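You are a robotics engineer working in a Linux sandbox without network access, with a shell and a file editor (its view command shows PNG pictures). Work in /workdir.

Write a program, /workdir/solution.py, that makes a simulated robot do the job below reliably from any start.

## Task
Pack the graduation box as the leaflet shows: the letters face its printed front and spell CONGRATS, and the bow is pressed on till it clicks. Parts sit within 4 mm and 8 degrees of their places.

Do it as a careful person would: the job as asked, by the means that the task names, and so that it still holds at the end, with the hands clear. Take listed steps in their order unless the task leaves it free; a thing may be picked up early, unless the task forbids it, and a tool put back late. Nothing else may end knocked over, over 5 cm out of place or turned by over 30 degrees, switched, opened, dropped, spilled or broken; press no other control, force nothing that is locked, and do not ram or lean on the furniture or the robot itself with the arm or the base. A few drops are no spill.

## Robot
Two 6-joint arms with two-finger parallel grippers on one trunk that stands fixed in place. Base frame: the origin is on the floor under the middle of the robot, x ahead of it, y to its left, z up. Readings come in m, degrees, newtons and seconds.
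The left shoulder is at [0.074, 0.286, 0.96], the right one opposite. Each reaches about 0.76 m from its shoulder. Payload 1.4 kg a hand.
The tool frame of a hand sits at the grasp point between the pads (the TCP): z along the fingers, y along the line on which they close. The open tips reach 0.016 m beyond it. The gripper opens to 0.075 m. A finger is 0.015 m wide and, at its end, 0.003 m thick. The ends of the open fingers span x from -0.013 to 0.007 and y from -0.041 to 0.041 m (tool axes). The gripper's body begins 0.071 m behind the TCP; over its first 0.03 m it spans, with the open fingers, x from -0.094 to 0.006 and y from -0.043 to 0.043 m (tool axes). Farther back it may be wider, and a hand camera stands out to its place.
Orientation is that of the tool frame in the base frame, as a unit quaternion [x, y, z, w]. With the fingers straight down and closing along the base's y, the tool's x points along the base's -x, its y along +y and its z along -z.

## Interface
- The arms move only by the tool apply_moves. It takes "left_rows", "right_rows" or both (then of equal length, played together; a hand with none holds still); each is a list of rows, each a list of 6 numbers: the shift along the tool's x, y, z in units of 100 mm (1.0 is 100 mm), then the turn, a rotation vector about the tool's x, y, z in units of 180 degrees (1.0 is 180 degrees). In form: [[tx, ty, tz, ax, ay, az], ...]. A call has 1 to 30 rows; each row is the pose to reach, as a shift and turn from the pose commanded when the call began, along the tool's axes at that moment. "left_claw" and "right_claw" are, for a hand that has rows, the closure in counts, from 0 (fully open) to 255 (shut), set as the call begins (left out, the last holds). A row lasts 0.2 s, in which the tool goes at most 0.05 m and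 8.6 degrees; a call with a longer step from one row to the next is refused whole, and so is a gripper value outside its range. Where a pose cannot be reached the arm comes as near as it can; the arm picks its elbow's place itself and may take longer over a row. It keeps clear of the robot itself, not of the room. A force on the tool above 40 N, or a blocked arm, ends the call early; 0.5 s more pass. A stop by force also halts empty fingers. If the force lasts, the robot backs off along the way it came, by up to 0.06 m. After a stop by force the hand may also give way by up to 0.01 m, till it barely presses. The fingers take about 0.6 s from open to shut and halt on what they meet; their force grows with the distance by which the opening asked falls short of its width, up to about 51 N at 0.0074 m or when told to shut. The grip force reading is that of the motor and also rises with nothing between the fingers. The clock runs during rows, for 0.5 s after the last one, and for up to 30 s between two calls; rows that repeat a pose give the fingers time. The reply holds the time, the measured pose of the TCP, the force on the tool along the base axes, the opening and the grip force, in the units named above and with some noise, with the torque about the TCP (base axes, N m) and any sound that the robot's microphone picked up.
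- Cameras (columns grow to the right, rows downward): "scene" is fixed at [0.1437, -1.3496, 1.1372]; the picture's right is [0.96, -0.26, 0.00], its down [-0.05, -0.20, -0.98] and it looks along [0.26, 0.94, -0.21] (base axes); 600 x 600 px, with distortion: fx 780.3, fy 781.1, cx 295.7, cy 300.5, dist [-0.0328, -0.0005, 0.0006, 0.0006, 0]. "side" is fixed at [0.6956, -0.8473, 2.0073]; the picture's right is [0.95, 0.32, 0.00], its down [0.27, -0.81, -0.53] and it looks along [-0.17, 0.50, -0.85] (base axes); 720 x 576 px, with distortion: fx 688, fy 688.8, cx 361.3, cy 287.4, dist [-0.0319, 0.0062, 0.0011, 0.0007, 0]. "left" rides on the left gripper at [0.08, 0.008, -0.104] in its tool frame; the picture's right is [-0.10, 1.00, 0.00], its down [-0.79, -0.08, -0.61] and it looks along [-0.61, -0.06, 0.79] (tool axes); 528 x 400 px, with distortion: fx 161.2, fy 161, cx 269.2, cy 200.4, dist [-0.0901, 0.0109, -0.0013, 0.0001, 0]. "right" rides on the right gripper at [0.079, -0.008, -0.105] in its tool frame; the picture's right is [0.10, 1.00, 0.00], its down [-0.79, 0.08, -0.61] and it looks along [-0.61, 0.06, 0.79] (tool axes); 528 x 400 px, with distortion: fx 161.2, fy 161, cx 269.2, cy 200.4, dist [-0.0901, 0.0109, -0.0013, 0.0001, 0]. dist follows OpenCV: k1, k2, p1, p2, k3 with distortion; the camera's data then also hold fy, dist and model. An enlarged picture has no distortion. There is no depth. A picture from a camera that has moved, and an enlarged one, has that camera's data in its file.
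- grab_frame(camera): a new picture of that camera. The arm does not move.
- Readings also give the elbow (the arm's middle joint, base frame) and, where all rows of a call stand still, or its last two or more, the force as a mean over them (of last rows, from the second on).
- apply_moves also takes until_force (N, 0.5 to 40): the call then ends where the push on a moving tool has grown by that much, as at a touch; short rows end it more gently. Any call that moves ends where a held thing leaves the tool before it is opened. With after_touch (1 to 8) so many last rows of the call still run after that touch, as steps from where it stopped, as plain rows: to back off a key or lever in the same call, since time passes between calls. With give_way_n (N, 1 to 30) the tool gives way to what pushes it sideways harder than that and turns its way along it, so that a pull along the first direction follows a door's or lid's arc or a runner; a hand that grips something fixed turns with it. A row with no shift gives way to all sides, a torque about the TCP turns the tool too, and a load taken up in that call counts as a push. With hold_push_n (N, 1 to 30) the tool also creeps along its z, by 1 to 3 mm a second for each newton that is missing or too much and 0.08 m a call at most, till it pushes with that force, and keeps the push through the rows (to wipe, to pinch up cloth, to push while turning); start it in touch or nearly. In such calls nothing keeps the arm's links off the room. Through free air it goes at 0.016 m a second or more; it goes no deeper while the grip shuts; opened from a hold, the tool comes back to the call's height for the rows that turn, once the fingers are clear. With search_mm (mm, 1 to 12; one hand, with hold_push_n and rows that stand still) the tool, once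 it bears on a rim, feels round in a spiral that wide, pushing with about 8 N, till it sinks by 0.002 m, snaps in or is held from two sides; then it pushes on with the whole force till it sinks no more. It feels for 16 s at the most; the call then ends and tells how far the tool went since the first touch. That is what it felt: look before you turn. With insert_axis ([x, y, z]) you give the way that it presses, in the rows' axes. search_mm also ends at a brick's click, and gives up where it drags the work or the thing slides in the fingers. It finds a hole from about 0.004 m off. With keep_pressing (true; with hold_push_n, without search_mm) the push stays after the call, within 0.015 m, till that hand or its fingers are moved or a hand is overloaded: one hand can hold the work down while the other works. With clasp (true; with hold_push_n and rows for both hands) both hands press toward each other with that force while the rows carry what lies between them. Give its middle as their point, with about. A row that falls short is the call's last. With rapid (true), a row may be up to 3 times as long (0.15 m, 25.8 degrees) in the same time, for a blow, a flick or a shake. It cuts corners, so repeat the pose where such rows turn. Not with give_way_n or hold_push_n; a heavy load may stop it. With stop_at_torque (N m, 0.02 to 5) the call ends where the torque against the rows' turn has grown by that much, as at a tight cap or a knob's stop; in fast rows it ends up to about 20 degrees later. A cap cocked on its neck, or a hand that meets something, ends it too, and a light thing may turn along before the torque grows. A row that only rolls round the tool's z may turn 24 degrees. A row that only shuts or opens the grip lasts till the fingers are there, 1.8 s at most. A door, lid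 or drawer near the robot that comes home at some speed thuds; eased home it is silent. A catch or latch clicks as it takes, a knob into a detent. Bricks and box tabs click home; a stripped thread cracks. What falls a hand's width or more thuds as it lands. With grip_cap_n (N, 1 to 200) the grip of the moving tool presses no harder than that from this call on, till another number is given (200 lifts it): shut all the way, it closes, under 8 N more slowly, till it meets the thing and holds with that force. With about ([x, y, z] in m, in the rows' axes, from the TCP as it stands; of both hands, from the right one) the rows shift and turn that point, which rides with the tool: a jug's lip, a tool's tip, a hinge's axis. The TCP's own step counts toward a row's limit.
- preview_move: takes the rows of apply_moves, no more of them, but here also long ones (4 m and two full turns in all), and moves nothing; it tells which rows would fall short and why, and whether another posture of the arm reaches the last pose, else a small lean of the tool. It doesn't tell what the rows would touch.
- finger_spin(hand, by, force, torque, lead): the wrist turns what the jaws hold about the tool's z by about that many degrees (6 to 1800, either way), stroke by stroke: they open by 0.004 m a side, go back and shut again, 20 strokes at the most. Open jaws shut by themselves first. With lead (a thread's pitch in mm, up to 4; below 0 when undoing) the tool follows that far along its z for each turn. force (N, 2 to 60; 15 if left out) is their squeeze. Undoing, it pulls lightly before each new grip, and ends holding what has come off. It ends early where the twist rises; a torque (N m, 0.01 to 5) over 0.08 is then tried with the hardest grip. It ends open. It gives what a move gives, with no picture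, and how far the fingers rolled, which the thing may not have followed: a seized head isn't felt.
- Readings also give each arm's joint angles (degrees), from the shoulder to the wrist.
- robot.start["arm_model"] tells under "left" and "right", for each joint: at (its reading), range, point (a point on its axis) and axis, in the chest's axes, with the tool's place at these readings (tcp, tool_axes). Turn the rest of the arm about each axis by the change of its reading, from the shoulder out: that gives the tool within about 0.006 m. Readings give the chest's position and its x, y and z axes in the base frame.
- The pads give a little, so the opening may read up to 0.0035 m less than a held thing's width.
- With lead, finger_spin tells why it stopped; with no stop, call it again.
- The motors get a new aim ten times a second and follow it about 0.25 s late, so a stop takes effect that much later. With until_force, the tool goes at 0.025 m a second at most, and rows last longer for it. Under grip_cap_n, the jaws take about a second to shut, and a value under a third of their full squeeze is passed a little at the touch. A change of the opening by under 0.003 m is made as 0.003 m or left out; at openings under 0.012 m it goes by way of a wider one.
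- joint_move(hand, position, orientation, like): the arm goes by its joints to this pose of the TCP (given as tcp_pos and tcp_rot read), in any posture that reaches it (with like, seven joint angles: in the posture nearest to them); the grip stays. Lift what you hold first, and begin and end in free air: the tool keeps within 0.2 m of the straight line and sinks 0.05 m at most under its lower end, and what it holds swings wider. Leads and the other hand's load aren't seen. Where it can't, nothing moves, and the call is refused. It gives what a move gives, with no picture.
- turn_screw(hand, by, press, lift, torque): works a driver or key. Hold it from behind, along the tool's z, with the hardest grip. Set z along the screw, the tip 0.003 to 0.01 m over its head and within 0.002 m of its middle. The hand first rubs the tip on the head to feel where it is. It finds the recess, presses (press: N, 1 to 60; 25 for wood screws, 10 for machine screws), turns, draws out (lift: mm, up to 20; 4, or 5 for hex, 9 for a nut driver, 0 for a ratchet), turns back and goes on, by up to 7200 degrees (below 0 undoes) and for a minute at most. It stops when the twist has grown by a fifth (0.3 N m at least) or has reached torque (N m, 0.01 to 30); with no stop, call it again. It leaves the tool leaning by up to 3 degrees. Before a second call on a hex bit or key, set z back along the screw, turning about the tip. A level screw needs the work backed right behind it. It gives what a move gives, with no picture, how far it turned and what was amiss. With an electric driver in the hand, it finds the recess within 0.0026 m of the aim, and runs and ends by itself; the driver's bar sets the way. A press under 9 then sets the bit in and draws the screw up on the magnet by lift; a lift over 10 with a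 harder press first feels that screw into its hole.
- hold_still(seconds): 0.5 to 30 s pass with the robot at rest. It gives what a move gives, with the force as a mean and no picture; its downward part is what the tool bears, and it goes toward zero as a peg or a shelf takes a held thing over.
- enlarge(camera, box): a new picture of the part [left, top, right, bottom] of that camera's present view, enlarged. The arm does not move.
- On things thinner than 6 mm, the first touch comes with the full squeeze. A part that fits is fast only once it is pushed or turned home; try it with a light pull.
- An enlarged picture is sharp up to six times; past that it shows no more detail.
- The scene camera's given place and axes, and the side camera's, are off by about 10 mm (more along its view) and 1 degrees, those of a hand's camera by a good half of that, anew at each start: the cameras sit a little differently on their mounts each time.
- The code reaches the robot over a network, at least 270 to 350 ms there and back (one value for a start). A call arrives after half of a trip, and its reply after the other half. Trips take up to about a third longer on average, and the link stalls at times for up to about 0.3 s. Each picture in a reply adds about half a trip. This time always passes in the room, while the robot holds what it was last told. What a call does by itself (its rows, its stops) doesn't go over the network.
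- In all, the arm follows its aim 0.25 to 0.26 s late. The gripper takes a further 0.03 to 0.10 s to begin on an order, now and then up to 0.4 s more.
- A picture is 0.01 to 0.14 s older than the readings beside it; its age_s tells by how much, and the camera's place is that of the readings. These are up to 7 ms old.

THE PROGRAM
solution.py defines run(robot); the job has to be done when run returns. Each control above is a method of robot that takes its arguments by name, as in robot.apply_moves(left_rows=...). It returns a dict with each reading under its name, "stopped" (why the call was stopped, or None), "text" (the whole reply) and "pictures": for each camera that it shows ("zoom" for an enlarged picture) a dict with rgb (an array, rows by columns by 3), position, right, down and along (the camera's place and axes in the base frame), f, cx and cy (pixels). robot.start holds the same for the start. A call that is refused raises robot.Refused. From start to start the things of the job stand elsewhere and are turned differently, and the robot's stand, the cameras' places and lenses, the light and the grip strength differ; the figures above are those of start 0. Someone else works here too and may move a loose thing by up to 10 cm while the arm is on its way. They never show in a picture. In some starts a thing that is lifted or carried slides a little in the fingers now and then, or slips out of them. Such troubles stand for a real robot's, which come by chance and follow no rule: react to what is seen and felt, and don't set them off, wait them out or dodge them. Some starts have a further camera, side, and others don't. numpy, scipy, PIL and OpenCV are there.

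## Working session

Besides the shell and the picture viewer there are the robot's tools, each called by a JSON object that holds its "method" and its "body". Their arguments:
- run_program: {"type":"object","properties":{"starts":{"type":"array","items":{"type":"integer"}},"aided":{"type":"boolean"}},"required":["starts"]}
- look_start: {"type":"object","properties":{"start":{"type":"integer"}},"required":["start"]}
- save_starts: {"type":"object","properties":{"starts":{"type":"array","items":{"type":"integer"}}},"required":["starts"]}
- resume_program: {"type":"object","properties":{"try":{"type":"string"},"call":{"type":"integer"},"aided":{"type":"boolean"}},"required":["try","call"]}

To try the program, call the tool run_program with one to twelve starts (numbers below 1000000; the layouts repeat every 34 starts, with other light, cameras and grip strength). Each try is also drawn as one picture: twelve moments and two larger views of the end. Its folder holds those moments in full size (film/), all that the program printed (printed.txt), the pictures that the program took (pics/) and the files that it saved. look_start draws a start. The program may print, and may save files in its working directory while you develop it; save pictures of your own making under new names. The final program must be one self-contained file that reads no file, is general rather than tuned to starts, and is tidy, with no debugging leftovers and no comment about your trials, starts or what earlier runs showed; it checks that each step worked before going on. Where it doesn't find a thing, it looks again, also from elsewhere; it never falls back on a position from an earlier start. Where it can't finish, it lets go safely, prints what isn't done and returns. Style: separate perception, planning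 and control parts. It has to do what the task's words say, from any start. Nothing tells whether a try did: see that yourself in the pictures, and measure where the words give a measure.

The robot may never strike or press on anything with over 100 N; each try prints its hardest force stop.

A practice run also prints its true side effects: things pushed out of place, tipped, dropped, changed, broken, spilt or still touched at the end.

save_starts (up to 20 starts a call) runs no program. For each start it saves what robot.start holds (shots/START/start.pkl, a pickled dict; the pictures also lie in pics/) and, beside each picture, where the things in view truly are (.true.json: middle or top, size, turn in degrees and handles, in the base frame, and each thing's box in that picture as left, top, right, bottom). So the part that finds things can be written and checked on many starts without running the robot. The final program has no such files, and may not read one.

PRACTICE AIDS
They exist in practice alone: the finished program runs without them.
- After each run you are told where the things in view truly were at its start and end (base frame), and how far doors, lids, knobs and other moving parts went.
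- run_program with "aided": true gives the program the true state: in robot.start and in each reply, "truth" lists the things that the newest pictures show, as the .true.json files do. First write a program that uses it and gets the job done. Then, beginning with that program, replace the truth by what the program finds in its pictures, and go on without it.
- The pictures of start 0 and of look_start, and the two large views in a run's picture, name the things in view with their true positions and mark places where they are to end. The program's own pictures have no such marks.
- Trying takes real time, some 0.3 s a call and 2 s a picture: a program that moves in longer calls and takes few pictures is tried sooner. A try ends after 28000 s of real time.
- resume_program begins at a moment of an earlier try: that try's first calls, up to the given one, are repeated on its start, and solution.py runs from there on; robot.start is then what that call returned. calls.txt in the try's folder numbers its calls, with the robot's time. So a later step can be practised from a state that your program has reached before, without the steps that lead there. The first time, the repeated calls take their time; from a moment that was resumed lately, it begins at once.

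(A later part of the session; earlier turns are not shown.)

```bash
cd /workdir && cat src/10_geometry.py src/20_robot.py src/25_shapes.py
```

```text
"""Packs the graduation cake box: insert, cakes, letter picks, lid and bow."""
import itertools
from dataclasses import dataclass, replace

import cv2
import numpy as np
from scipy.optimize import least_squares, linear_sum_assignment
from scipy.spatial import ConvexHull
from scipy.spatial.transform import Rotation

MM = 0.001
DEG = np.pi / 180
X, Y, Z = range(3)


class Trouble(Exception):
    """A step did not work as planned."""


class Stopped(Trouble):
    """The robot has ended a move early."""


class Lost(Trouble):
    """A thing is not where it was thought to be."""

    def __init__(self, thing):
        super().__init__(f"the {thing.name} is not where it was")
        self.thing = thing


# ======================================================================================
# Geometry. Poses are 4 x 4 matrices, or stacks of them.
# ======================================================================================

def turn(axis, angle):
    angle = np.asarray(angle, float)
    pose = np.zeros(angle.shape + (4, 4)) + np.eye(4)
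    i, j = (axis + 1) % 3, (axis + 2) % 3
    pose[..., i, i] = pose[..., j, j] = np.cos(angle)
    pose[..., j, i], pose[..., i, j] = np.sin(angle), -np.sin(angle)
    return pose


def shift(x=0.0, y=0.0, z=0.0):
    offset = np.stack(np.broadcast_arrays(x, y, z), -1)
    pose = np.zeros(offset.shape[:-1] + (4, 4)) + np.eye(4)
    pose[..., :3, 3] = offset
    return pose


def upright(x, y, z, yaw=0.0):
    return shift(x, y, z) @ turn(Z, yaw)


def inverse(pose):
    return np.linalg.inv(pose)


def screw(twist):
    """The pose of a shift (first three numbers) and a rotation vector (last three)."""
    twist = np.asarray(twist, float)
    pose = shift(twist[..., 0], twist[..., 1], twist[..., 2])
    pose[..., :3, :3] = Rotation.from_rotvec(twist[..., 3:]).as_matrix()
    return pose


def unscrew(pose):
    return np.concatenate([pose[..., :3, 3], Rotation.from_matrix(pose[..., :3, :3]).as_rotvec()], -1)


def carry(pose, points):
    """Points of a frame, given in the frame that the pose refers to."""
    points = np.asarray(points, float)
    if points.ndim == 1:
        return pose[..., :3, :3] @ points + pose[..., :3, 3]
    return points @ np.swapaxes(pose[..., :3, :3], -1, -2) + pose[..., None, :3, 3]


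def origin(pose):
    return pose[..., :3, 3]


def heading(pose):
    return np.arctan2(pose[..., 1, 0] - pose[..., 0, 1], pose[..., 0, 0] + pose[..., 1, 1])


def lean(pose):
    return np.arccos(np.clip(pose[..., 2, 2], -1, 1))


def alike(pose, other):
    """The pose, turned half round if that makes it face more like the other."""
    return pose @ turn(Z, np.pi * round((heading(other) - heading(pose)) / np.pi))


def wrap(angle, period=2 * np.pi):
    return (angle + period / 2) % period - period / 2


def length(vectors):
    return np.linalg.norm(vectors, axis=-1)


def unit_length(vectors):
    return vectors / length(vectors)[..., None]


def apart(a, b):
    """Horizontal distance of two poses."""
    return length(origin(a)[..., :2] - origin(b)[..., :2])


def ramp(value, low, high):
    return np.clip((value - low) / (high - low), 0, 1)


def rectangle(half_x, half_y, z, per_side=1):
    corners = np.array([[1, 1], [-1, 1], [-1, -1], [1, -1], [1, 1]]) * [half_x, half_y]
    flat = np.concatenate([np.linspace(a, b, per_side, endpoint=False) for a, b in zip(corners, corners[1:])])
    return np.c_[flat, np.full(len(flat), z)]


def circle(radius, z, x=0.0, y=0.0, count=24):
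    angle = np.arange(count) * 2 * np.pi / count
    return np.c_[x + radius * np.cos(angle), y + radius * np.sin(angle), np.full(count, z)]


def lattice(*axes):
    """All combinations of the given values, one to a row."""
    return np.stack(np.meshgrid(*axes, indexing="ij"), -1).reshape(-1, len(axes))


def planes_of(solid):
    return np.unique(np.round(ConvexHull(solid).equations, 6), axis=0)


def pierce(planes, start, ends, margin=1.5 * MM):
    """Whether each line from the start to an end passes through the convex solid with these planes."""
    slope = (ends - start) @ planes[:, :3].T + 1e-12
    crossing = (margin - planes[:, :3] @ start - planes[:, 3]) / slope
    return np.where(slope < 0, crossing, 0).max(1, initial=0) < np.where(slope > 0, crossing, 1).min(1, initial=1)


# ======================================================================================
# The robot's model
# ======================================================================================

JOINT_LOW = np.array([-140, -70, 24, -83, 8, -112]) * DEG
JOINT_HIGH = np.array([140, 112, 165, 85, 172, 112]) * DEG
UPPER_ARM, FOREARM, FOREARM_OFFSET, WRIST_LINK = 0.264, 0.245, 0.06, 0.074
SHOULDER_OUT = 0.02
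FLANGE_TO_TCP = np.array([0.044, 0.0, 0.1663])
FULL_GAP = 0.075
PAD, TIP = np.array([[-2.5, 0, 9.5], [6, 0, 16]]) * MM
CAMERA, CAMERA_RADIUS = np.array([0.09, 0, -0.12]), 0.016

# Sections of a finger in the tool frame (mm): z, x of its back, x of its front, inner y, outer y.
FINGER = np.array([[16, 6, -5, 0, 2.8], [14, 6, -7.3, 0, 3.2], [8, 6, -12.5, 0, 4.25], [0, 6, -19.5, 0.1, 5.7],
                   [-10, 6, -28.4, 0.8, 7.35], [-25, 6.4, -41.5, 1.7, 13.3], [-42, 6.4, -59.2, 2.9, 20.6]]) * MM


def finger_solids(gap):
    """Both fingers as convex pieces."""
    solids = []
    for side in (1, -1):
        sections = [lattice([back, front], side * (gap / 2 + np.array([inner, outer])), [z])
                    for z, back, front, inner, outer in FINGER]
        solids += [np.r_[a, b] for a, b in zip(sections, sections[1:])]
    return solids


def hand_balls(gap):
    """The fingers without their very tips, the gripper's body and the camera, as centres and radii."""
    fingers = [lattice(np.linspace(back, front, 3), np.array([-1, 1]) * (gap / 2 + outer), [z])
               for z, back, front, _, outer in FINGER[2:]]
    centres = np.concatenate(fingers + [lattice([0.006, -0.044, -0.094], [-0.043, 0, 0.043], [-0.065, -0.1]),
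                                        CAMERA + lattice([0], [-0.008, 0.008], [0])])
    return centres, np.r_[np.zeros(len(centres) - 2), CAMERA_RADIUS, CAMERA_RADIUS]


def tool_pose(point, azimuth, tilt):
    """The hand with level jaws and its fingers swung from straight down towards the azimuth."""
    point = np.asarray(point, float)
    return upright(point[..., 0], point[..., 1], point[..., 2], azimuth) @ turn(Y, np.pi - np.asarray(tilt))


def gravity_load(joints):
    """Torque of the arm's own weight on the shoulder and the elbow."""
    forearm = joints[..., 1] + joints[..., 2]
    elbow = 1.48 * np.sin(forearm + joints[..., 3]) + 4.76 * np.sin(forearm) - 1.34 * np.cos(forearm)
    return np.stack([elbow + 8.0 * np.sin(joints[..., 1]), elbow], -1)


class Kinematics:
    """One arm: its nominal chain, which the readings follow, and the errors found by calibration."""

    MOST_DRIFT = 0.15
    PLAY_WIDTH = np.array([0.25, 3, 3, 1.5, 0.7, 0.7]) * DEG
    BACKLASH = np.array([0.18, 0.22, 0.06, 0.08, 0.18, 0.08]) * DEG

    def __init__(self, side, chest):
        self.sign = 1 if side == "right" else -1
        self.base = np.asarray(chest) + [0.06, -0.3 * self.sign, 0.0]
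        self.offsets = np.zeros(6)
        self.flex = np.zeros(2)
        self.drift = np.zeros(6)
        self.backlash = self.BACKLASH
        self.stance = np.eye(4)
        self.mount = np.eye(4)
        self.camera_in_hand = np.eye(4)

    def forward(self, joints):
        q = np.moveaxis(np.asarray(joints), -1, 0)
        return (shift(*self.base) @ turn(Z, self.sign * q[0]) @ shift(SHOULDER_OUT) @ turn(Y, q[1])
                @ shift(z=UPPER_ARM) @ turn(Y, q[2]) @ shift(-FOREARM_OFFSET, 0, FOREARM) @ turn(Y, q[3])
                @ shift(z=WRIST_LINK) @ turn(X, self.sign * (q[4] - np.pi / 2)) @ turn(Z, self.sign * q[5])
                @ shift(*FLANGE_TO_TCP))

    def backward(self, pose):
        wrist = carry(pose, -FLANGE_TO_TCP) - self.base
        azimuth = np.arctan2(wrist[..., 1], wrist[..., 0])
        local = turn(Z, -azimuth) @ pose
        pitch = np.arctan2(local[..., 0, 2], local[..., 2, 2]) % (2 * np.pi)
        swing = -np.arcsin(np.clip(local[..., 1, 2], -1, 1))
        roll = np.arctan2(local[..., 1, 0], local[..., 1, 1])
        out = length(wrist[..., :2]) - SHOULDER_OUT - WRIST_LINK * np.sin(pitch)
        up = wrist[..., 2] - WRIST_LINK * np.cos(pitch)
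        lower = np.hypot(FOREARM_OFFSET, FOREARM)
        bend = np.arccos(np.clip((out ** 2 + up ** 2 - UPPER_ARM ** 2 - lower ** 2) / (2 * UPPER_ARM * lower), -1, 1))
        shoulder = np.arctan2(out, up) - np.arctan2(lower * np.sin(bend), UPPER_ARM + lower * np.cos(bend))
        elbow = bend + np.arctan2(FOREARM_OFFSET, FOREARM)
        return np.stack([self.sign * azimuth, shoulder, elbow, pitch - shoulder - elbow,
                         np.pi / 2 + self.sign * swing, self.sign * roll], -1)

    def play(self, lag):
        """How far the links trail the motors, for the lag of the motors behind their commands."""
        return -self.backlash * np.tanh(lag / self.PLAY_WIDTH)

    def error(self, joints):
        """True minus read joint angles: offsets, sag, and a drift of the hand that the joints make up to a limit."""
        small, pose = 1e-4, self.forward(joints)
        pose[..., :3, :3] = Rotation.from_rotvec(small * self.drift[3:]).as_matrix() @ pose[..., :3, :3]
        pose[..., :3, 3] += small * self.drift[:3]
        drift = wrap(self.backward(pose) - joints) / small
        error = self.offsets + drift / np.maximum(1, np.abs(drift).max(-1, keepdims=True) / self.MOST_DRIFT)
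        error[..., 1:3] += self.flex * gravity_load(joints)
        return error

    def camera(self, joints):
        return self.stance @ self.forward(joints + self.error(joints)) @ self.mount

    def hand(self, joints):
        """Where the fingers truly are at these joint angles."""
        return self.camera(joints) @ inverse(self.camera_in_hand)

    def joints(self, hand, rounds=8):
        """The joint angles that put the fingers there; outside the limits if it is out of reach."""
        true = self.backward(inverse(self.stance) @ hand @ (self.camera_in_hand @ inverse(self.mount)))
        joints = true - self.offsets
        for _ in range(rounds):
            joints = true - self.error(np.clip(joints, JOINT_LOW, JOINT_HIGH))
        joints[..., 2] = np.where(true[..., 2] < JOINT_LOW[2] - 3 * DEG, true[..., 2], joints[..., 2])
        return joints

    def margin(self, hand):
        """Angle to the nearest joint limit; negative out of reach."""
        joints = self.joints(hand, 2)
        return np.minimum(joints - JOINT_LOW, JOINT_HIGH - joints).min(-1)

    def azimuth(self, point):
        return np.arctan2(point[..., 1] - self.base[1], point[..., 0] - self.base[0])

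    def jacobian(self, joints, point):
        """Motion of a point of the hand, and turn of the hand, for each joint (base axes)."""
        step = 1e-4
        here, there = self.hand(joints), self.hand(joints + step * np.eye(6))
        return np.c_[carry(there, point) - carry(here, point), unscrew(there @ inverse(here))[:, 3:]].T / step


# ======================================================================================
# The parts. Sizes are in mm for the full-size kit; all of them follow one measured scale.
# A part's frame stands on its foot, with x along its long side. The box is printed on -y.
# ======================================================================================

# As the leaflet shows them: the back row, then the front row, each from the left.
SLOTS = [(x, y) for y in (33.76, -33.76) for x in (-92.4, -30.8, 30.8, 92.4)]
FLAVOURS = ["chocolate", "lemon", "red velvet", "lemon", "lemon", "red velvet", "lemon", "chocolate"]
LETTERS = "CONGRATS"
CRUMBS = {"chocolate": (0.2, 0.16, 0.14), "lemon": (0.93, 0.65, 0.3), "red velvet": (0.45, 0.16, 0.17)}
LETTER_HUES = np.array([358, 26, 50, 114, 178, 219, 268, 336]) * DEG


def total(rgb):
    return rgb.sum(-1) + 0.05


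def saturation(rgb):
    return (rgb.max(-1) - rgb.min(-1)) / total(rgb)


def hue(rgb):
    return np.arctan2(np.sqrt(3) * (rgb[..., 1] - rgb[..., 2]), 2 * rgb[..., 0] - rgb[..., 1] - rgb[..., 2])


def vivid(rgb):
    """Strong colours, and weaker ones that are no shade of wood."""
    cool = np.maximum(rgb[..., 2] - rgb[..., 1], rgb[..., 1] - rgb[..., 0]) / total(rgb)
    weak = ramp(saturation(rgb), 0.07, 0.13) * ramp(cool, 0.02, 0.06)
    return np.maximum(ramp(saturation(rgb), 0.3, 0.42), weak) * ramp(total(rgb), 0.4, 0.7)


COLOURS = {
    "navy": lambda c: ramp((c[..., 2] - c[..., 0]) / total(c), 0.06, 0.16),
    "gold": lambda c: ramp((np.minimum(c[..., 0], 1.3 * c[..., 1]) - c[..., 2]) / total(c), 0.06, 0.18),
    "not table": lambda c: np.maximum(ramp((c[..., 0] - c[..., 2]) / total(c), 0.04, 0.12), ramp(total(c), 1.7, 1.2)),
    "table": lambda c: ramp(total(c), 1.8, 2.3) * ramp(saturation(c), 0.08, 0.04),
    "crumb": lambda c: ramp(c[..., 2], 0.45, 0.2),
    "blue": lambda c: c[..., 2],
    "dark": lambda c: -np.log(total(c)),
    "ink": lambda c: -0.7 * np.log(c[..., 0] + 0.05),
    "red share": lambda c: c[..., 0] / total(c),
    "vivid": vivid,
    "white": lambda c: ramp(total(c), 0.8, 1.3) * ramp(saturation(c), 0.12, 0.05),
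    "ribbon": lambda c: 6 * (np.minimum(c[..., 0], 1.3 * c[..., 1]) - c[..., 2]).clip(0) / total(c),
    "finger": lambda c: ramp(total(c) / 3, 0.65, 0.45) * ramp(saturation(c), 0.2, 0.1),
}


def block(half_x, half_y, low, high, per_side=1):
    return np.r_[rectangle(half_x, half_y, low, per_side), rectangle(half_x, half_y, high, per_side)]


def lathe(*profile):
    return np.concatenate([circle(radius, z) for radius, z in profile])


@dataclass
class Grip:
    """How a part is held: at spots (x, y, azimuth of the hand, cost), with the fingertips above a floor."""

    spots: list
    height: float
    floor: float
    width: float
    force: float
    slack: float = 9
    weight: float = 0
    squash: float = 0


class Shape:
    """A part whose outline shows as the end of one colour."""

    colour = plan_colour = None
    plan_height, least_score, least_support, usable_support, sure_support = 0, 0.55, 0.5, 0, 0.75
    plan_yaws = np.arange(0, 180, 3) * DEG
    symmetry, berth, most_lean, wobble, pivot = 2, 15 * MM, 1.5 * DEG, 0.4 * DEG, 0
    is_hand = snug = False
    # The room that it takes, as upright columns: x, y, half length, half width, rounding, top.
    COLUMNS = []

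    def __init__(self, scale=1.0):
        self.unit = scale * MM
        self.columns = np.array(self.COLUMNS) * self.unit
        self.footprint = np.concatenate([np.zeros((1, 3))] + [rectangle(half_x, half_y, 0, 8) + circle(rounding, 0, x, y, 32)
                                                              for x, y, half_x, half_y, rounding, _ in self.columns[:1]])
        self.solids = [solid * self.unit for solid in self.build()]
        self.screens = [planes_of(solid * self.unit) for solid in self.opaque()]
        self.corners = np.concatenate(self.solids + [np.zeros((1, 3))])
        self.height, self.radius = self.corners[:, 2].max(), length(self.corners[:, :2]).max()

    def build(self):
        """Its convex pieces."""
        return []

    def opaque(self):
        """The pieces that hide what is behind them."""
        return self.build()

    def hides(self, camera, points):
        return np.any([np.zeros(len(points), bool)] + [pierce(planes, camera, points) for planes in self.screens], 0)

    def pattern(self, x, y):
        """Where the plan colour is and where it is not, seen from above."""
        radius = np.hypot(x, y)
        return radius < 18, (radius > 29) & (radius < 35)

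    def contour(self, view, pose):
        """Points of its edges, their normals in the picture, and the colour that ends there."""
        return [(*silhouette(view, pose, self.solids), self.colour)]

    def levelled(self, pose):
        """The upright pose that leaves the pivot where it is."""
        height = self.pivot * self.unit
        return upright(*carry(pose, [0, 0, height]), heading(pose)) @ shift(z=-height)

    def settle(self, views, pose, reach):
        """A first guess that is near enough for the fit of the edges."""
        return pose


class Fingers(Shape):
    is_hand = True

    def contour(self, view, pose):
        points, normals = silhouette(view, pose, finger_solids(view.gap))
        tips = points[:, 2] > -0.04
        return [(points[tips], normals[tips], "finger")]


class Box(Shape):
    colour = plan_colour = "navy"
    plan_height = 12
    FLOOR, LEDGE = 3.7, 6
    symmetry, grip = 1, Grip(lattice([-131.6, 131.6], [-30, 0, 30], [-90 * DEG, 90 * DEG], [0]), 16, 8, 3, 14)
    COLUMNS = [(0, 0, 139, 79.3, 0, FLOOR), (131.6, 0, 1.5, 73.5, 0, 23.6), (-131.6, 0, 1.5, 73.5, 0, 23.6),
               (0, 72, 133, 1.5, 0, 23.6), (0, -72, 133, 1.5, 0, 23.6)]

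    def build(self):
        return [block(139, 79.3, 0, 3.7, 6), np.r_[block(133.1, 73.5, 3.7, 19.6, 6), rectangle(131.1, 71.5, 23.6, 6)]]

    def opaque(self):
        return [block(half_x, half_y, 0, top) + [x, y, 0] for x, y, half_x, half_y, _, top in self.COLUMNS[1:]]

    def pattern(self, x, y):
        edge = np.maximum(np.abs(x) - 133, np.abs(y) - 73)
        return (edge > -14) & (edge < -2), (edge > 14) & (edge < 26)

    def veil(self):
        """Through the lid its colour is washed out, and glare may hide parts of it."""
        self.colour, self.least_support, self.usable_support = "dark", 0.35, 0.9

    def print_seen(self, views, pose):
        """How plainly the lettering shows on the wall at -y."""
        band = lattice(np.arange(-120, 121, 2), [-73.5], [9, 11, 13, 15])
        views = [view for view in views if self.faces(view, pose, band[len(band) // 2], [0, -1, 0]) > 0.3]
        lettered, blank = band[np.abs(band[:, 0]) < 60], band[np.abs(band[:, 0]) > 90]
        return [contrast([view], "red share", lettered * self.unit, blank * self.unit, pose) for view in views]

    def faces(self, view, pose, point, normal):
        ray = carry(inverse(pose), origin(view.pose)) - point * self.unit
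        return ray @ normal / length(ray)


class Insert(Shape):
    colour = plan_colour = "gold"
    plan_height, least_support, snug = 12, 0.75, True
    grip = Grip([(0, 0, 0, 0), (0, 0, 90 * DEG, 0)], 26, 16, 19, 14, slack=14)
    COLUMNS = [(0, 0, 129, 69.45, 0, 12.7), (0, 0, 13.5, 5.6, 0, 34)]

    def build(self):
        legs = [np.r_[lattice([-129, 129], [side * 69.45, side * 67], [10.4]), lattice([-124.3, 124.3], [side * 65.1], [0])]
                for side in (1, -1)]
        return [block(129, 69.45, 10.4, 12.7, 6), block(13.5, 5.6, 12.7, 34)] + legs

    def hides(self, camera, points):
        rays = points - camera
        crossings = (camera + rays * (11.5 * self.unit - camera[2]) / rays[:, 2:])[:, None, :2] / self.unit
        return super().hides(camera, points) & (length(crossings - SLOTS).min(1) > 17)

    def pattern(self, x, y):
        hole = np.min([np.hypot(x - a, y - b) for a, b in SLOTS], 0)
        edge = np.maximum(np.abs(x) - 129, np.abs(y) - 69.45)
        return (edge < -3) & (hole > 25), (hole < 16) | (edge > 6) & (edge < 14)

    def contour(self, view, pose):
        inward = -np.tile(circle(1, 0, count=16), (len(SLOTS), 1))
        rims = (np.repeat(np.c_[SLOTS, np.full(len(SLOTS), 12.7)], 16, 0) - 22 * inward) * self.unit
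        rays = unit_length(carry(inverse(pose), origin(view.pose)) - rims)
        rims[np.sum(rays * inward, 1) > 0, 2] = 10.4 * self.unit
        normals, steep = picture_normals(view, pose, rims, np.cross(inward, [0, 0, 1]), inward), rays[:, 2] > 0.3
        return super().contour(view, pose) + [(rims[steep], normals[steep], self.colour)]


class Cake(Shape):
    colour, plan_colour = "crumb", "not table"
    plan_height, plan_yaws, least_score, least_support = 30, [0.0], 0.25, 0.35
    COLUMNS = [(0, 0, 0, 0, 22.5, 31), (0, 0, 0, 0, 18, 37), (0, 0, 0, 0, 11, 40)]
    symmetry, grip = 24, Grip([(0, 0, 0, 0), (-5, 0, 0, 3), (-9, 0, 0, 6)], 24, 15, 44.8, 4, squash=6.3)
    LEAST_ICING, HOLE_FLOOR, most_lean = 0.15, 20, 6 * DEG
    DOME = np.array([[21.7, 20.5], [22.4, 23.8], [22.1, 29.6], [17.1, 36.9], [9, 39]])
    SPOKE, SPOKE_RADIUS = np.array([[6.1, 39.8], [12.2, 38.7], [17.3, 36.3], [21.4, 30.8]]), 1.4

    def build(self):
        return [lathe(*self.DOME), lathe((19, 0), self.DOME[0])]

    def spokes(self, offset=0.0, radii=(9, 12, 15.5, 18.5)):
        """Points on the eight lines of icing, or that angle beside them."""
        profile = np.c_[radii, np.zeros(len(radii)), np.interp(radii, *self.SPOKE.T)]
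        return carry(turn(Z, np.arange(8) * np.pi / 4 + offset), profile).reshape(-1, 3) * self.unit

    def icing(self, views, poses):
        return contrast(views, "blue", self.spokes(), self.spokes(np.pi / 8), poses)

    def settle(self, views, pose, reach=12 * MM):
        return climb(lambda poses: self.icing(views, poses), pose, reach, 1.5 * MM, 22.5 * DEG, 7.5 * DEG)

    def contour(self, view, pose):
        radii = np.linspace(*self.SPOKE[[0, -1], 0], 8)
        points = self.spokes(radii=radii)
        along = unit_length(self.spokes(radii=radii + 0.1 * np.sign(radii.mean() - radii)) - points)
        rays = unit_length(carry(inverse(pose), origin(view.pose)) - points)
        facing = np.sum(unit_length(points - [0, 0, 12 * self.unit]) * rays, 1) > 0.45
        across, is_end = unit_length(np.cross(along, rays)), np.resize(np.isin(radii, radii[[0, -1]]), len(points))
        edges = [(*silhouette(view, pose, self.solids[:1]), self.colour)]
        for side in (1, -1):
            rim = points + side * self.SPOKE_RADIUS * self.unit * across * np.where(is_end, 0.3, 1)[:, None]
            normals = np.where(is_end[:, None], picture_normals(view, pose, rim, across, along),
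                               picture_normals(view, pose, rim, along, -side * across))
            edges.append((rim[facing], normals[facing], self.colour))
        return edges


class Bow(Shape):
    colour, plan_colour = "ribbon", "not table"
    plan_height, plan_yaws, least_score, least_support = 27, [0.0], 0.25, 0.4
    symmetry, grip = 24, Grip([(0, 0, 0, 0)], 20, 6, 48, 4, squash=7.5)
    COLUMNS = [(0, 0, 0, 0, 24.5, 33)]
    LOOP = np.array([[2, 22], [14.3, 21.2], [19.9, 22.8], [23.8, 24.9], [24.9, 26.9], [23.1, 28.3], [18.7, 28.6], [12.9, 27.8]])
    LOOPS = turn(Z, np.arange(9) * 40 * DEG)

    def build(self):
        loop = np.r_[np.insert(self.LOOP, 1, -4, 1), np.insert(self.LOOP, 1, 4, 1)]
        return [lathe((16.8, 0), (16.8, 22)), *carry(self.LOOPS, loop), lathe((10, 22), (16, 31), (15, 33))]

    def contour(self, view, pose):
        return [(*silhouette(view, pose, self.solids[:-1], self.solids[-1:]), self.colour)]

    def settle(self, views, pose, reach=12 * MM):
        tips = carry(self.LOOPS, lattice([20, 23], [-2.5, 2.5], [27])).reshape(-1, 3) * self.unit
        gaps = carry(self.LOOPS, [[21, 7.6, 26], [24, 8.7, 26], [28, -2, 26], [28, 2, 26]]).reshape(-1, 3) * self.unit
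        return climb(lambda poses: contrast(views, self.colour, tips, gaps, poses), pose, reach, 1.5 * MM, 20 * DEG, 8 * DEG)


class Rack(Shape):
    plan_colour, plan_height, least_score = "vivid", 43, 0.45
    COLUMNS = [(0, 0, 102, 43, 0, 20)]
    HOLES, FLOOR = lattice([-76.5, -25.5, 25.5, 76.5], [-27.5, 27.5]), 5

    def build(self):
        return [block(102, 43, 0, 20)]

    def pattern(self, x, y):
        along, across = np.abs(np.abs(np.abs(x) - 51) - 25.5), np.abs(np.abs(y) - 27.5)
        return (along < 9) & (across < 4.5), (along > 20) & (along < 32) & (across < 8) | (np.abs(y) < 5) & (np.abs(x) < 90)


class Pick(Shape):
    MIDDLE, STROKE = 38.5, 2.3
    HALF_WAY, wobble, pivot = 26.5 / MIDDLE, 3 * DEG, MIDDLE
    grip, least_support = Grip([(0, 0, 90 * DEG, 0)], MIDDLE - 4, 0, 29, 12, slack=8), 0.4
    COLUMNS = [(0, 0, 14.5, 4, 0, 46), (0, 0, 9, 4, 0, 53)]
    # The discs with dark letters have the colours of the cakes and the insert, so their outline is not enough.
    DARK_LETTERS = {"O": circle(1, 0)[np.arange(-1, 24), :2] * [6, 8.1],
                    "N": np.concatenate([np.linspace(a, b, 9, endpoint=False) for a, b in
                                         itertools.pairwise(lattice([-5.45, 5.45], [-8.2, 8.2]))])}

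    def __init__(self, scale, letter, colour):
        super().__init__(scale)
        self.letter, self.colour = letter, colour

    def build(self):
        disc = lathe((13.5, -4), (14.5, -3), (14.5, 3), (13.5, 4))
        return [disc[:, [0, 2, 1]] + [0, 0, self.MIDDLE], lathe((0.8, 0), (2.1, 2), (2.1, 24))]

    def contour(self, view, pose):
        disc, stick = self.solids
        edges = [(*silhouette(view, pose, [disc]), self.colour), (*silhouette(view, pose, [stick], [disc]), "white")]
        facing = unit_length(carry(inverse(pose), origin(view.pose)) - disc.mean(0))[1]
        if self.letter in self.DARK_LETTERS and abs(facing) > 0.3:
            line = np.insert(self.DARK_LETTERS[self.letter], 1, -4.2, 1) + [0, 0, self.MIDDLE]
            line = carry(turn(Z, np.pi * (facing > 0)), line * self.unit)
            along = unit_length(np.diff(line, axis=0))
            for side in (1, -1):
                across = np.cross(along, [0, side, 0])
                rim = (line[1:] + line[:-1]) / 2 + across * self.STROKE / 2 * self.unit
                edges.append((rim, picture_normals(view, pose, rim, along, across), "ink"))
        return edges


class Lid(Shape):
    colour, plan_colour = "ribbon", "gold"
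    plan_height = TOP = 78
    HALF, snug = (138, 78.4), True
    RIBBON, TAIL = 8, 20
    grip = Grip(lattice([0], [0], np.arange(0, 180, 10) * DEG, [0]), TOP + 9, TOP + 1, 21.2, 20, slack=12, weight=1.1)
    COLUMNS = [(0, 0, *HALF, 0, TOP), (0, 0, 0, 0, 10.6, TOP + 16)]

    def build(self):
        return [block(*self.HALF, 0, self.TOP, 6), lathe((10.6, self.TOP), (10.6, self.TOP + 16))]

    def opaque(self):
        return [block(self.RIBBON, self.HALF[1], self.TOP - 1, self.TOP)]

    def pattern(self, x, y):
        x, y = np.abs(x), np.abs(y)
        return (x < 5) & (y < 75), (x > 12) & (x < 24) & (y < 75) | (x < 8) & (y > 84) & (y < 96)

    def contour(self, view, pose):
        width, across, camera = self.RIBBON, self.HALF[1], carry(inverse(pose), origin(view.pose))
        tails = [lattice([-width, width], [side * across], [self.TAIL, self.TOP]) * self.unit for side in (1, -1)]
        tails = [tail for tail in tails if abs(unit_length(camera - tail.mean(0))[1]) > 0.25]
        points, normals = silhouette(view, pose, [rectangle(width, across, self.TOP) * self.unit] + tails)
        clear = ~pierce(planes_of(self.solids[1]), camera, points)
        return [(points[clear], normals[clear], self.colour)]


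class Stand(Shape):
    """The plate that carries the arms, from the robot's chest."""

    COLUMNS = [(0, 0, 163, 413, 0, -97)]

    def build(self):
        return [block(160, 410, -140, -100)]


class Leaflet(Shape):
    """A card that leans back; it is known by the two pictures at its foot."""

    LEAN, berth, least_score = 35 * DEG, 30 * MM, 0.5
    COLUMNS = [(0, 100 + 0.35 * low, 222, 100 - 0.35 * low, 0, high)
               for low, high in itertools.pairwise([0, 15, 35, 60, 90, 130, 180, 270])]

    def pictures(self, views, poses):
        printed = np.r_[lattice(np.linspace(48, 154, 6), [0], [15, 34, 54, 73]), lattice([-130, -100, -70], [0], [32, 46])]
        blank = np.r_[lattice([-185, -168, -30, 20, 36, 167, 185], [0], [20, 45, 70]), lattice([-120, 50, 100, 150], [0], [-10, 3]),
                      lattice([110, 130, 150], [0], [85]), lattice([-130, -115], [0], [16])]
        return contrast(views, "not table", printed * self.unit, blank * self.unit, poses @ turn(X, -self.LEAN))
```

```bash
cd /workdir && cat src/30_vision.py src/45_survey.py
```

```text
# ======================================================================================
# Perception: pictures, edges and the fitting of known shapes
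# ======================================================================================

def sample(image, pixels):
    """Interpolated values at an array of pixel positions."""
    flat = np.asarray(pixels, np.float32).reshape(-1, 2)
    grid = np.resize(flat, (len(flat) // 256 + 1, 256, 2)) if len(flat) else np.zeros((1, 1, 2), np.float32)
    values = cv2.remap(image, grid, None, cv2.INTER_LINEAR, borderMode=cv2.BORDER_REPLICATE)
    return values.reshape((-1,) + image.shape[2:])[:len(flat)].reshape(pixels.shape[:-1] + image.shape[2:])


def likeness(rgb, wanted):
    """The same hue, also in the shade. Warm hues lie close together and are told apart more finely."""
    wanted = np.array(wanted)
    tolerance = np.interp(abs(wrap(hue(wanted) - 20 * DEG)), [30 * DEG, 90 * DEG], [4 * DEG, 14 * DEG])
    same = ramp(np.abs(wrap(hue(rgb) - hue(wanted))), tolerance + 5 * DEG + 0.012 / (rgb.max(-1) + 0.01), tolerance)
    return same * ramp(np.ptp(rgb, axis=-1) / (rgb.max(-1) + 0.02) * wanted.max() / np.ptp(wanted), 0.45, 0.7)


def hull(pixels):
    """Indices of the convex outline, in the order that has the outside on the right."""
    return cv2.convexHull(np.asarray(pixels * 16, np.float32), clockwise=False, returnPoints=False).ravel()


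def right_of(directions):
    return directions[..., ::-1] * [1, -1] / (length(directions)[..., None] + 1e-12)


def depth_in(polygon, points):
    """How far inside a convex polygon the points lie."""
    normals = right_of(np.roll(polygon, -1, 0) - polygon)
    return np.min(np.sum(polygon * normals, 1) - points @ normals.T, -1)


class View:
    """An undistorted picture of a hand camera, with colours relative to the table's white."""

    def __init__(self, picture, white, joints, lag, gap, model):
        self.rgb = cv2.GaussianBlur(np.minimum(picture["rgb"] / white, 255 / white.max()).astype(np.float32), (0, 0), 0.7)
        self.focal, self.centre = picture["f"], np.array([picture["cx"], picture["cy"]])
        self.size = np.array(self.rgb.shape[1::-1])
        self.joints, self.lag, self.gap, self.model = joints, lag, gap, model
        self.colours = {}
        self.locate()

    def locate(self):
        """Takes the camera's place from the arm's model as it now stands."""
        self.pose = self.model.camera(self.joints + self.model.play(self.lag))
        self.hand = self.pose @ inverse(self.model.camera_in_hand)

    def project(self, points):
        local = (points - origin(self.pose)) @ self.pose[:3, :3]
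        depth = np.maximum(local[..., 2], 0.005)
        return self.focal * local[..., :2] / depth[..., None] + self.centre, depth

    def colour(self, name):
        """For each pixel, how well it matches a named colour or a given (r, g, b), from 0 to 1."""
        if name not in self.colours:
            self.colours[name] = (COLOURS[name](self.rgb) if name in COLOURS else likeness(self.rgb, name)).astype(np.float32)
        return self.colours[name]

    def contains(self, pixels):
        return np.all((pixels > 3) & (pixels < self.size - 4), -1)

    def mask(self, solids, grow):
        mask = np.zeros(self.rgb.shape[:2], np.uint8)
        for solid in solids:
            pixels = np.clip(self.project(solid)[0], -4000, 4000)
            cv2.fillConvexPoly(mask, np.round(pixels[hull(pixels)]).astype(np.int32), 1)
        return cv2.dilate(mask, np.ones((2 * grow + 1,) * 2, np.uint8))

    def shows(self, pixels):
        """Whether the pixels are in the picture and not taken up by the hand."""
        if "hand" not in self.colours:
            body = lattice([-0.1, 0.006], [-0.06, 0.06], [-0.042, -0.07])
            solids = [carry(self.hand, solid) for solid in finger_solids(self.gap) + [body]]
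            self.colours["hand"] = self.mask(solids, 2 + int(self.focal / 150)).astype(np.float32)
        return self.contains(pixels) & (sample(self.colours["hand"], pixels) < 0.5)


def silhouette(view, pose, solids, covers=(), spacing=4):
    """Points on the joint outline of convex solids, and the outward normals in the picture."""
    outlines = []
    for solid in list(solids) + list(covers):
        pixels, depth = view.project(carry(pose, solid))
        if (depth > 0.01).sum() > 2:
            order = np.flatnonzero(depth > 0.01)[hull(pixels[depth > 0.01])]
            outlines.append((solid[order], pixels[order], depth[order]))
    points, normals = [np.zeros((0, 3))], [np.zeros((0, 2))]
    for index, (corners, pixels, depth) in enumerate(outlines[:len(solids)]):
        sides = np.roll(pixels, -1, 0) - pixels
        ends = np.r_[0, np.cumsum(length(sides))]
        along = np.arange(spacing / 2, min(ends[-1], 20000), spacing)
        a = np.searchsorted(ends, along) - 1
        b = (a + 1) % len(corners)
        share = (along - ends[a]) / length(sides)[a]
        spots = pixels[a] + share[:, None] * sides[a]
        keep = view.contains(spots)
        for other, outline in enumerate(outlines):
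            if other != index:
                keep &= depth_in(outline[1], spots) < (0.0 if other > index else -0.05)
        share = share * depth[a] / (share * depth[a] + (1 - share) * depth[b])
        points.append((corners[a] + share[:, None] * (corners[b] - corners[a]))[keep])
        normals.append(right_of(sides[a])[keep])
    return np.concatenate(points), np.concatenate(normals)


def picture_normals(view, pose, points, tangents, outward):
    """Normals in the picture of curves in space, on the side to which the outward vectors point."""
    pixels = view.project(carry(pose, points))[0]
    normals = right_of(view.project(carry(pose, points + 0.1 * MM * tangents))[0] - pixels)
    side = np.sum((view.project(carry(pose, points + 0.1 * MM * outward))[0] - pixels) * normals, 1)
    return normals * np.where(side < 0, -1, 1)[:, None]


def find_edges(view, colour, pixels, normals, reach):
    """Along each normal, the place within reach (pixels) where the colour ends, and if there is one."""
    steps = np.arange(-np.ceil(reach) - 3, np.ceil(reach) + 4)
    profile = sample(view.colour(colour), pixels[:, None] + steps[:, None] * normals[:, None])
    fall = (profile[:, :-6] + profile[:, 1:-5] + profile[:, 2:-4]
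            - profile[:, 4:-2] - profile[:, 5:-1] - profile[:, 6:]) / 3
    best = np.argmax(fall - 0.25 * (steps[3:-3] / reach) ** 2, 1)
    offset = steps[3:-3][best]
    steps = np.arange(-3.5, 3.6, 0.5)
    colours = sample(view.rgb, pixels[:, None] + (offset[:, None] + steps)[..., None] * normals[:, None])
    contrast = colours[:, :3].mean(1) - colours[:, -3:].mean(1)
    slope = np.maximum(-np.diff(np.einsum("ntc,nc->nt", colours, contrast), axis=1), 0)
    slope = np.maximum(slope - 0.4 * slope.max(1, keepdims=True), 0) + 1e-12
    offset = offset + slope @ (steps[:-1] + 0.25) / slope.sum(1)
    return pixels + offset[:, None] * normals, fall[np.arange(len(best)), best] > 0.35


@dataclass
class Fit:
    pose: np.ndarray
    information: np.ndarray
    support: float
    points: int


def visible_contour(view, shape, pose, blockers):
    for points, normals, colour in shape.contour(view, pose):
        world = carry(pose, points)
        pixels = view.project(world)[0]
        keep = view.contains(pixels) if shape.is_hand else view.shows(pixels)
        for blocker in blockers:
            keep &= ~blocker.hides(origin(view.pose), world)
        if keep.any():
            yield points[keep], normals[keep], colour


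def fit_shape(views, shape, pose, spread, reaches, blockers=(), prior=None):
    """Moves the shape onto the edges of the pictures.

    The spread is how far it may differ from the prior, in its own axes. Each of the reaches is
    one round, in which edges are looked for that far from the shape's contour.
    """
    prior = pose if prior is None else prior
    stiffness = np.diag(1 / np.square(spread))
    for reach in reaches:
        matches, expected = [], 0
        for view in views:
            for points, normals, colour in visible_contour(view, shape, pose, blockers):
                pixels, depth = view.project(carry(pose, points))
                edges, found = find_edges(view, colour, pixels, normals, max(2.5, reach * view.focal / depth.mean()))
                matches.append((view, points[found], normals[found], edges[found]))
                expected += len(points)
        for _ in range(3):
            information, pull, close = np.zeros((6, 6)), stiffness @ unscrew(inverse(pose) @ prior), 0
            for view, points, normals, edges in matches:
                pixels, depth = view.project(carry(pose, points))
                zoom = view.focal / depth
                miss = np.sum((edges - pixels) * normals, 1)
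                slope = np.c_[normals, -np.sum(normals * (pixels - view.centre), 1) / view.focal] * zoom[:, None]
                slope = slope @ view.pose[:3, :3].T @ pose[:3, :3]
                slope = np.c_[slope, np.cross(points, slope)]
                noise = 0.35 + zoom * reach / 6
                weight = min(1, 40 / (len(points) + 1)) / (noise ** 2 + miss ** 2)
                information += slope.T @ (weight[:, None] * slope)
                pull += slope.T @ (weight * miss)
                close += np.sum(np.abs(miss) < 2 * noise)
            pose = pose @ screw(np.linalg.solve(information + stiffness, pull))
    return Fit(pose, information, close / max(expected, 1), expected)


def contrast(views, colour, marked, blank, poses):
    """For each pose, the colour's mean at the marked points less that at the blank ones."""
    means = []
    for points in (marked, blank):
        amount, count = 0.0, 0.2 * len(points)
        for view in views:
            pixels = view.project(carry(poses, points))[0]
            seen = view.shows(pixels)
            amount, count = amount + np.sum(seen * sample(view.colour(colour), pixels), -1), count + seen.sum(-1)
        means.append((amount, count - 0.2 * len(points), count))
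    (on, on_count, on_full), (off, off_count, off_full) = means
    trust = np.minimum(on_count / on_full, off_count / off_full)
    return trust * (on / np.maximum(on_count, 1) - off / np.maximum(off_count, 1))


def climb(score, pose, reach, step, yaw_reach, yaw_step):
    """The pose nearby with the best score, from a coarse grid and a finer one."""
    for spans in ((reach, step, yaw_reach, yaw_step), (step, step / 3, yaw_step, yaw_step / 3)):
        shifts, yaws = (np.arange(-span, span + by / 2, by) for span, by in (spans[:2], spans[2:]))
        x, y, yaw = lattice(shifts, shifts, yaws).T
        poses = pose @ upright(x, y, 0, yaw)
        pose = poses[np.argmax(score(poses))]
    return pose


PLAN_CELL = 3 * MM
PLAN_X, PLAN_Y = np.arange(0.1, 1.0, PLAN_CELL), np.arange(-0.8, 0.8, PLAN_CELL)


def plan_map(views, colour, height):
    """Where the views agree that the colour is at this height; one half where none shows anything."""
    points = lattice(PLAN_X, PLAN_Y, [height])
    layers = []
    for view in views:
        pixels = view.project(points)[0]
        ray = points - origin(view.pose)
        seen = view.shows(pixels) & (length(ray[:, :2]) < -1.9 * ray[:, 2])
        layers.append(np.where(seen, sample(view.colour(colour), pixels), np.nan))
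    layers = np.sort(layers, 0)
    lowest = np.take_along_axis(layers, np.isfinite(layers).sum(0, keepdims=True) // 4, 0)
    return np.nan_to_num(lowest, nan=0.5).astype(np.float32).reshape(len(PLAN_X), len(PLAN_Y))


def candidates(views, shape, table, count=1, allowed=None):
    """The places on the table where the shape's pattern shows best, as (score, pose)."""
    plan = plan_map(views, shape.plan_colour, table + shape.plan_height * shape.unit)
    reach = int(1.25 * shape.radius / PLAN_CELL) + 3
    x, y = np.mgrid[-reach:reach + 1, -reach:reach + 1] * PLAN_CELL / shape.unit
    scores = []
    for yaw in shape.plan_yaws:
        inside, outside = shape.pattern(x * np.cos(yaw) + y * np.sin(yaw), y * np.cos(yaw) - x * np.sin(yaw))
        scores.append(cv2.filter2D(plan, -1, (inside / inside.sum() - outside / outside.sum()).astype(np.float32)))
    score, which, spots = np.max(scores, 0).ravel(), np.argmax(scores, 0).ravel(), lattice(PLAN_X, PLAN_Y)
    if allowed:
        score[~allowed(spots)] = -1
    found = []
    for _ in range(count):
        best = np.argmax(score)
        found.append((float(score[best]), upright(*spots[best], table, shape.plan_yaws[which[best]])))
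        score[length(spots - spots[best]) < 0.04] = -1
    return found


class Eye:
    """The camera on one hand."""

    WIDE = (100, 20, 440, 277)
    FINGERS = (180, 150, 360, 286)

    def __init__(self, robot, arm):
        self.robot, self.arm = robot, arm
        first = robot.start["pictures"][arm.side]
        self.lens = first["f"], np.array([first["cx"], first["cy"]]), first["dist"]
        self.size = np.array(first["rgb"].shape[1::-1])
        self.mount = inverse(arm.reading) @ self.stated_pose(first)
        arm.model.mount = arm.model.camera_in_hand = self.mount
        self.tints, self.level = [], 180.0

    @staticmethod
    def stated_pose(picture):
        pose = shift(*picture["position"])
        pose[:3, :3] = Rotation.from_matrix(np.c_[picture["right"], picture["down"], picture["along"]]).as_matrix()
        return pose

    def look(self, box=WIDE):
        picture = self.robot.enlarge(camera=self.arm.side, box=[int(edge) for edge in box])["pictures"]["zoom"]
        joints = self.arm.model.backward(self.stated_pose(picture) @ inverse(self.mount))
        return View(picture, self.white(picture["rgb"]), joints, self.arm.lag, self.arm.gap, self.arm.model)

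    def white(self, rgb):
        """The table's colour in this picture: the camera's tint at the picture's exposure."""
        pixels = cv2.resize(np.asarray(rgb, np.float32), None, fx=0.25, fy=0.25, interpolation=cv2.INTER_AREA).reshape(-1, 3)
        if len(self.tints) < 15:
            usable = pixels[pixels.max(1) < 245]
            bright = np.median(usable[usable.min(1) >= np.percentile(usable.min(1), 70)], 0)
            self.tints.append(bright / bright.mean())
        tint = np.median(self.tints, 0)
        plain = pixels / tint
        plain = plain[(saturation(plain) < 0.05) & (plain.min(1) > 90)]
        if len(plain) > 0.03 * len(pixels):
            self.level = np.percentile(plain.mean(1), 65)
        return (tint * self.level).astype(np.float32)

    def look_at(self, points):
        """A picture that is filled by the points."""
        focal, centre, distortion = self.lens
        local = carry(inverse(self.arm.model.camera(self.arm.joints)), points)
        rays = np.clip(local[:, :2] / np.maximum(local[:, 2:], 0.01), -1.5, 1.5)
        radius = np.sum(rays ** 2, 1, keepdims=True)
        pixels = centre + focal * rays * (1 + distortion[0] * radius + distortion[1] * radius ** 2)
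        low, high = pixels.min(0), pixels.max(0)
        half = self.size / 2 * np.clip(np.max((high - low) / self.size), 1 / 6, 0.68)
        middle = np.clip((low + high) / 2, half, self.size - half)
        return self.look(np.r_[middle - half, middle + half])


# ======================================================================================
# Perception: what stands where
# ======================================================================================

@dataclass(eq=False)
class Thing:
    name: str
    shape: Shape
    pose: np.ndarray
    base: "Thing" = None

    def __post_init__(self):
        self.level = self.pose[2, 3]

    @property
    def middle(self):
        return carry(self.pose, [0, 0, self.shape.height / 2])

    def hides(self, camera, points):
        return self.shape.hides(carry(inverse(self.pose), camera), carry(inverse(self.pose), points))

    def distance(self, points):
        """From each point to the thing; negative inside it and under it."""
        x, y, z = np.moveaxis(carry(inverse(self.pose), points), -1, 0)
        nearest = np.inf
        for middle_x, middle_y, half_x, half_y, rounding, top in self.shape.columns:
            beside = corner_distance(np.abs(x - middle_x) - half_x, np.abs(y - middle_y) - half_y) - rounding
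            nearest = np.minimum(nearest, corner_distance(beside, z - top))
        return nearest

    def beside(self, spots):
        """From each spot of the table to the thing's footprint."""
        return self.distance(np.concatenate([spots[..., :2], np.full(spots.shape[:-1] + (1,), -1.0)], -1))


def corner_distance(first, second):
    return np.hypot(np.maximum(first, 0), np.maximum(second, 0)) + np.minimum(np.maximum(first, second), 0)


def best_views(views, point, radius, count):
    """The views that show the point largest and from the steepest angle."""
    def merit(view):
        ray = origin(view.pose) - point
        return view.focal / length(ray) * (max(ray[2], 0) / length(ray)) ** 1.5

    showing = [view for view in views if view.shows(view.project(point + circle(radius, 0))[0]).all()]
    return sorted(showing, key=merit, reverse=True)[:count]


def narrowing(reach):
    return np.r_[reach, np.geomspace(reach, MM, 6)]


def colours_at(views, points):
    return np.concatenate([np.zeros((0, 3))] + [sample(view.rgb, view.project(points)[0]) for view in views])


def clear_of(things, margin):
    return lambda spots: np.min([thing.beside(spots) for thing in things], 0) > margin


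def table_outline(views, table, things):
    """The convex outline of the plain surface round the things."""
    plain = (plan_map(views, "table", table) > 0.7).astype(np.uint8)
    patches = cv2.connectedComponents(cv2.morphologyEx(plain, cv2.MORPH_OPEN, np.ones((9, 9), np.uint8)))[1].ravel()
    spots = lattice(PLAN_X, PLAN_Y)
    spots = spots[(patches > 0) & np.isin(patches, patches[~clear_of(things, 0.02)(spots)])]
    return spots[hull(spots * 1000)]


class Scene:
    """All parts of the kit. The cakes are listed in no order, the picks in the order of their letters."""

    def __init__(self, views, box, scale, chest):
        self.table, self.scale = box[2, 3], scale
        self.things = []
        self.box = self.add("box", Box(scale), box)
        self.insert = self.find("insert", Insert(scale), views)
        self.rack = self.find("rack", Rack(scale), views)
        self.lid = self.find("lid", Lid(scale), views)
        self.leaflet = self.find_leaflet(views)
        self.outline = table_outline(views, self.table, self.things)
        self.cakes, self.bow = self.find_round_things(views)
        self.picks = self.find_picks(views)
        self.add("stand", Stand(), shift(*chest))

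    def add(self, *description):
        self.things.append(Thing(*description))
        return self.things[-1]

    def move(self, thing, pose):
        """Notes a new pose of the thing, and of all that stands on it."""
        for other in self.things:
            if other.base is thing:
                other.level += pose[2, 3] - thing.pose[2, 3]
                self.move(other, pose @ inverse(thing.pose) @ other.pose)
        thing.pose = pose

    def others(self, *things):
        return [thing for thing in self.things if thing not in things]

    def blockers(self, thing):
        """What may hide a part of the thing."""
        return [other for other in self.others(thing) if other.beside(thing.middle) < thing.shape.radius + 0.1]

    def measure(self, thing, views, reach, rise=2.5 * MM):
        """Fits a thing that stands within reach of where it is thought to be."""
        prior = upright(*origin(thing.pose)[:2], thing.level, heading(thing.pose))
        guess = thing.shape.settle(views, thing.pose, reach)
        spread = [reach, reach, rise, thing.shape.wobble, thing.shape.wobble, 10 * DEG]
        return fit_shape(views, thing.shape, guess, spread, narrowing(reach), self.blockers(thing), prior)

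    def measure_held(self, thing, view):
        """Fits a thing in the fingers, and tells whether it has slid there, as it has if that fits clearly better."""
        def fit(pose, reach):
            found = fit_shape([view], shape, squash @ pose, [reach] * 3 + [reach / 0.04] * 3, narrowing(reach), self.blockers(thing))
            return replace(found, pose=inverse(squash) @ found.pose)

        def merit(found):
            return found.support - length(origin(found.pose @ inverse(thing.pose) @ pad) - origin(pad)) / 0.06

        shape, pad = thing.shape, view.hand @ shift(*PAD)
        share = min(1, (view.gap + 0.8 * MM) / (shape.grip.width * shape.unit)) if shape.grip.squash else 1
        squash = pad @ np.diag([1, share, 1, 1]) @ inverse(pad)
        first = fit(thing.pose, 2 * MM)
        if first.support > shape.sure_support:
            return first, False
        x, z, angle = lattice([-5 * MM, 0, 5 * MM], [0, -5 * MM, -10 * MM], [-10 * DEG, 10 * DEG]).T
        slid = max((fit(pose, 4 * MM) for pose in shift(z=z) @ pad @ shift(x) @ turn(Y, angle) @ inverse(pad) @ thing.pose), key=merit)
        return (slid, True) if merit(slid) > merit(first) + 0.1 else (first, False)

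    def find(self, name, shape, views):
        score, pose = candidates(views, shape, self.table, 1, clear_of(self.things, 0.04))[0]
        if score < shape.least_score:
            raise Trouble(f"the {name} was not found")
        return self.add(name, shape, pose)

    def find_again(self, thing, views):
        """Looks for the thing round its last place. Returns whether it was found."""
        thing.level, thing.base = self.table, None
        last, clear = thing.pose, clear_of([other for other in self.others(thing) if not other.base], 0.012)
        for _, pose in candidates(views, thing.shape, self.table, 6, lambda spots: clear(spots) & (depth_in(self.outline, spots) > 0)):
            self.move(thing, alike(pose, last))
            best = best_views(views, thing.middle, 0.02, 2)
            fit = best and self.measure(thing, best, 12 * MM)
            if fit: note("again", thing, best, fit)
            if fit and fit.support > thing.shape.least_support:
                self.move(thing, thing.shape.levelled(fit.pose))
                return True
        self.move(thing, last)
        return False

    def find_leaflet(self, views):
        def score(poses):
            return shape.pictures(views, poses) * clear_of(self.things, -0.02)(carry(poses, shape.footprint)).all(-1)

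        shape, behind = Leaflet(self.scale), upright(*origin(self.box.pose) + [0.25, 0, 0], -np.pi / 2)
        pose = climb(score, behind, 0.18, 0.015, 18 * DEG, 6 * DEG)
        if score(pose) < shape.least_score:
            raise Trouble("the leaflet was not found")
        return self.add("leaflet", shape, pose)

    def round_things(self, views, allowed, count):
        """Candidates for cakes and the bow: their score, how plainly icing shows, their colour and their pose."""
        cake, found = Cake(self.scale), []
        for score, pose in candidates(views, cake, self.table, count, allowed):
            best = best_views(views, carry(pose, [0, 0, 0.03]), 0.022, 1)
            if best and score > cake.least_score:
                settled = cake.settle(best, pose)
                icing = cake.icing(best, settled)
                crumb = np.median(colours_at(best, carry(settled, cake.spokes(np.pi / 8))), 0)
                found.append((score, icing, crumb, settled, pose))
        return found

    def find_round_things(self, views):
        clear = clear_of(self.things, 0.012)
        found = self.round_things(views, lambda spots: clear(spots) & (depth_in(self.outline, spots) > 0.01), 30)
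        found.sort(key=lambda entry: -entry[1])
        golden = [entry for entry in found if entry[0] > 0.65 and COLOURS["gold"](entry[2]) > 0.9][-1:]
        iced = [entry for entry in found if golden and entry is not golden[0] and entry[1] > Cake.LEAST_ICING][:len(FLAVOURS)]
        if len(iced) < len(FLAVOURS):
            raise Trouble("a cake or the bow was not found")
        misses = length(np.array([entry[2] for entry in iced])[:, None] - [CRUMBS[flavour] for flavour in FLAVOURS])
        cakes = [self.add(FLAVOURS[j] + " cake", Cake(self.scale), iced[i][3]) for i, j in zip(*linear_sum_assignment(misses))]
        bow, pose = Bow(self.scale), golden[0][4]
        return cakes, self.add("bow", bow, bow.settle(best_views(views, carry(pose, [0, 0, 0.03]), 0.022, 1), pose))

    def find_picks(self, views):
        unit = self.rack.shape.unit
        poses = self.rack.pose @ shift(*Rack.HOLES.T * unit, Rack.FLOOR * unit)
        disc = lattice(np.arange(-12, 13, 2), np.arange(-6, 7, 2), Pick.MIDDLE + np.arange(0, 15, 2)) * unit
        colours = []
        for pose in poses:
            pixels = colours_at(best_views(views, carry(pose, disc.mean(0)), 0.008, 2), carry(pose, disc))
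            if not len(pixels):
                raise Trouble("a letter pick was not found")
            colours.append(np.median(pixels[vivid(pixels) >= np.percentile(vivid(pixels), 85)], 0))
        order = linear_sum_assignment(wrap(LETTER_HUES[:, None] - hue(np.array(colours))) ** 2)[1]
        return [self.add("pick " + letter, Pick(self.scale, letter, tuple(colours[i])), poses[i], self.rack) for letter, i in zip(LETTERS, order)]
```

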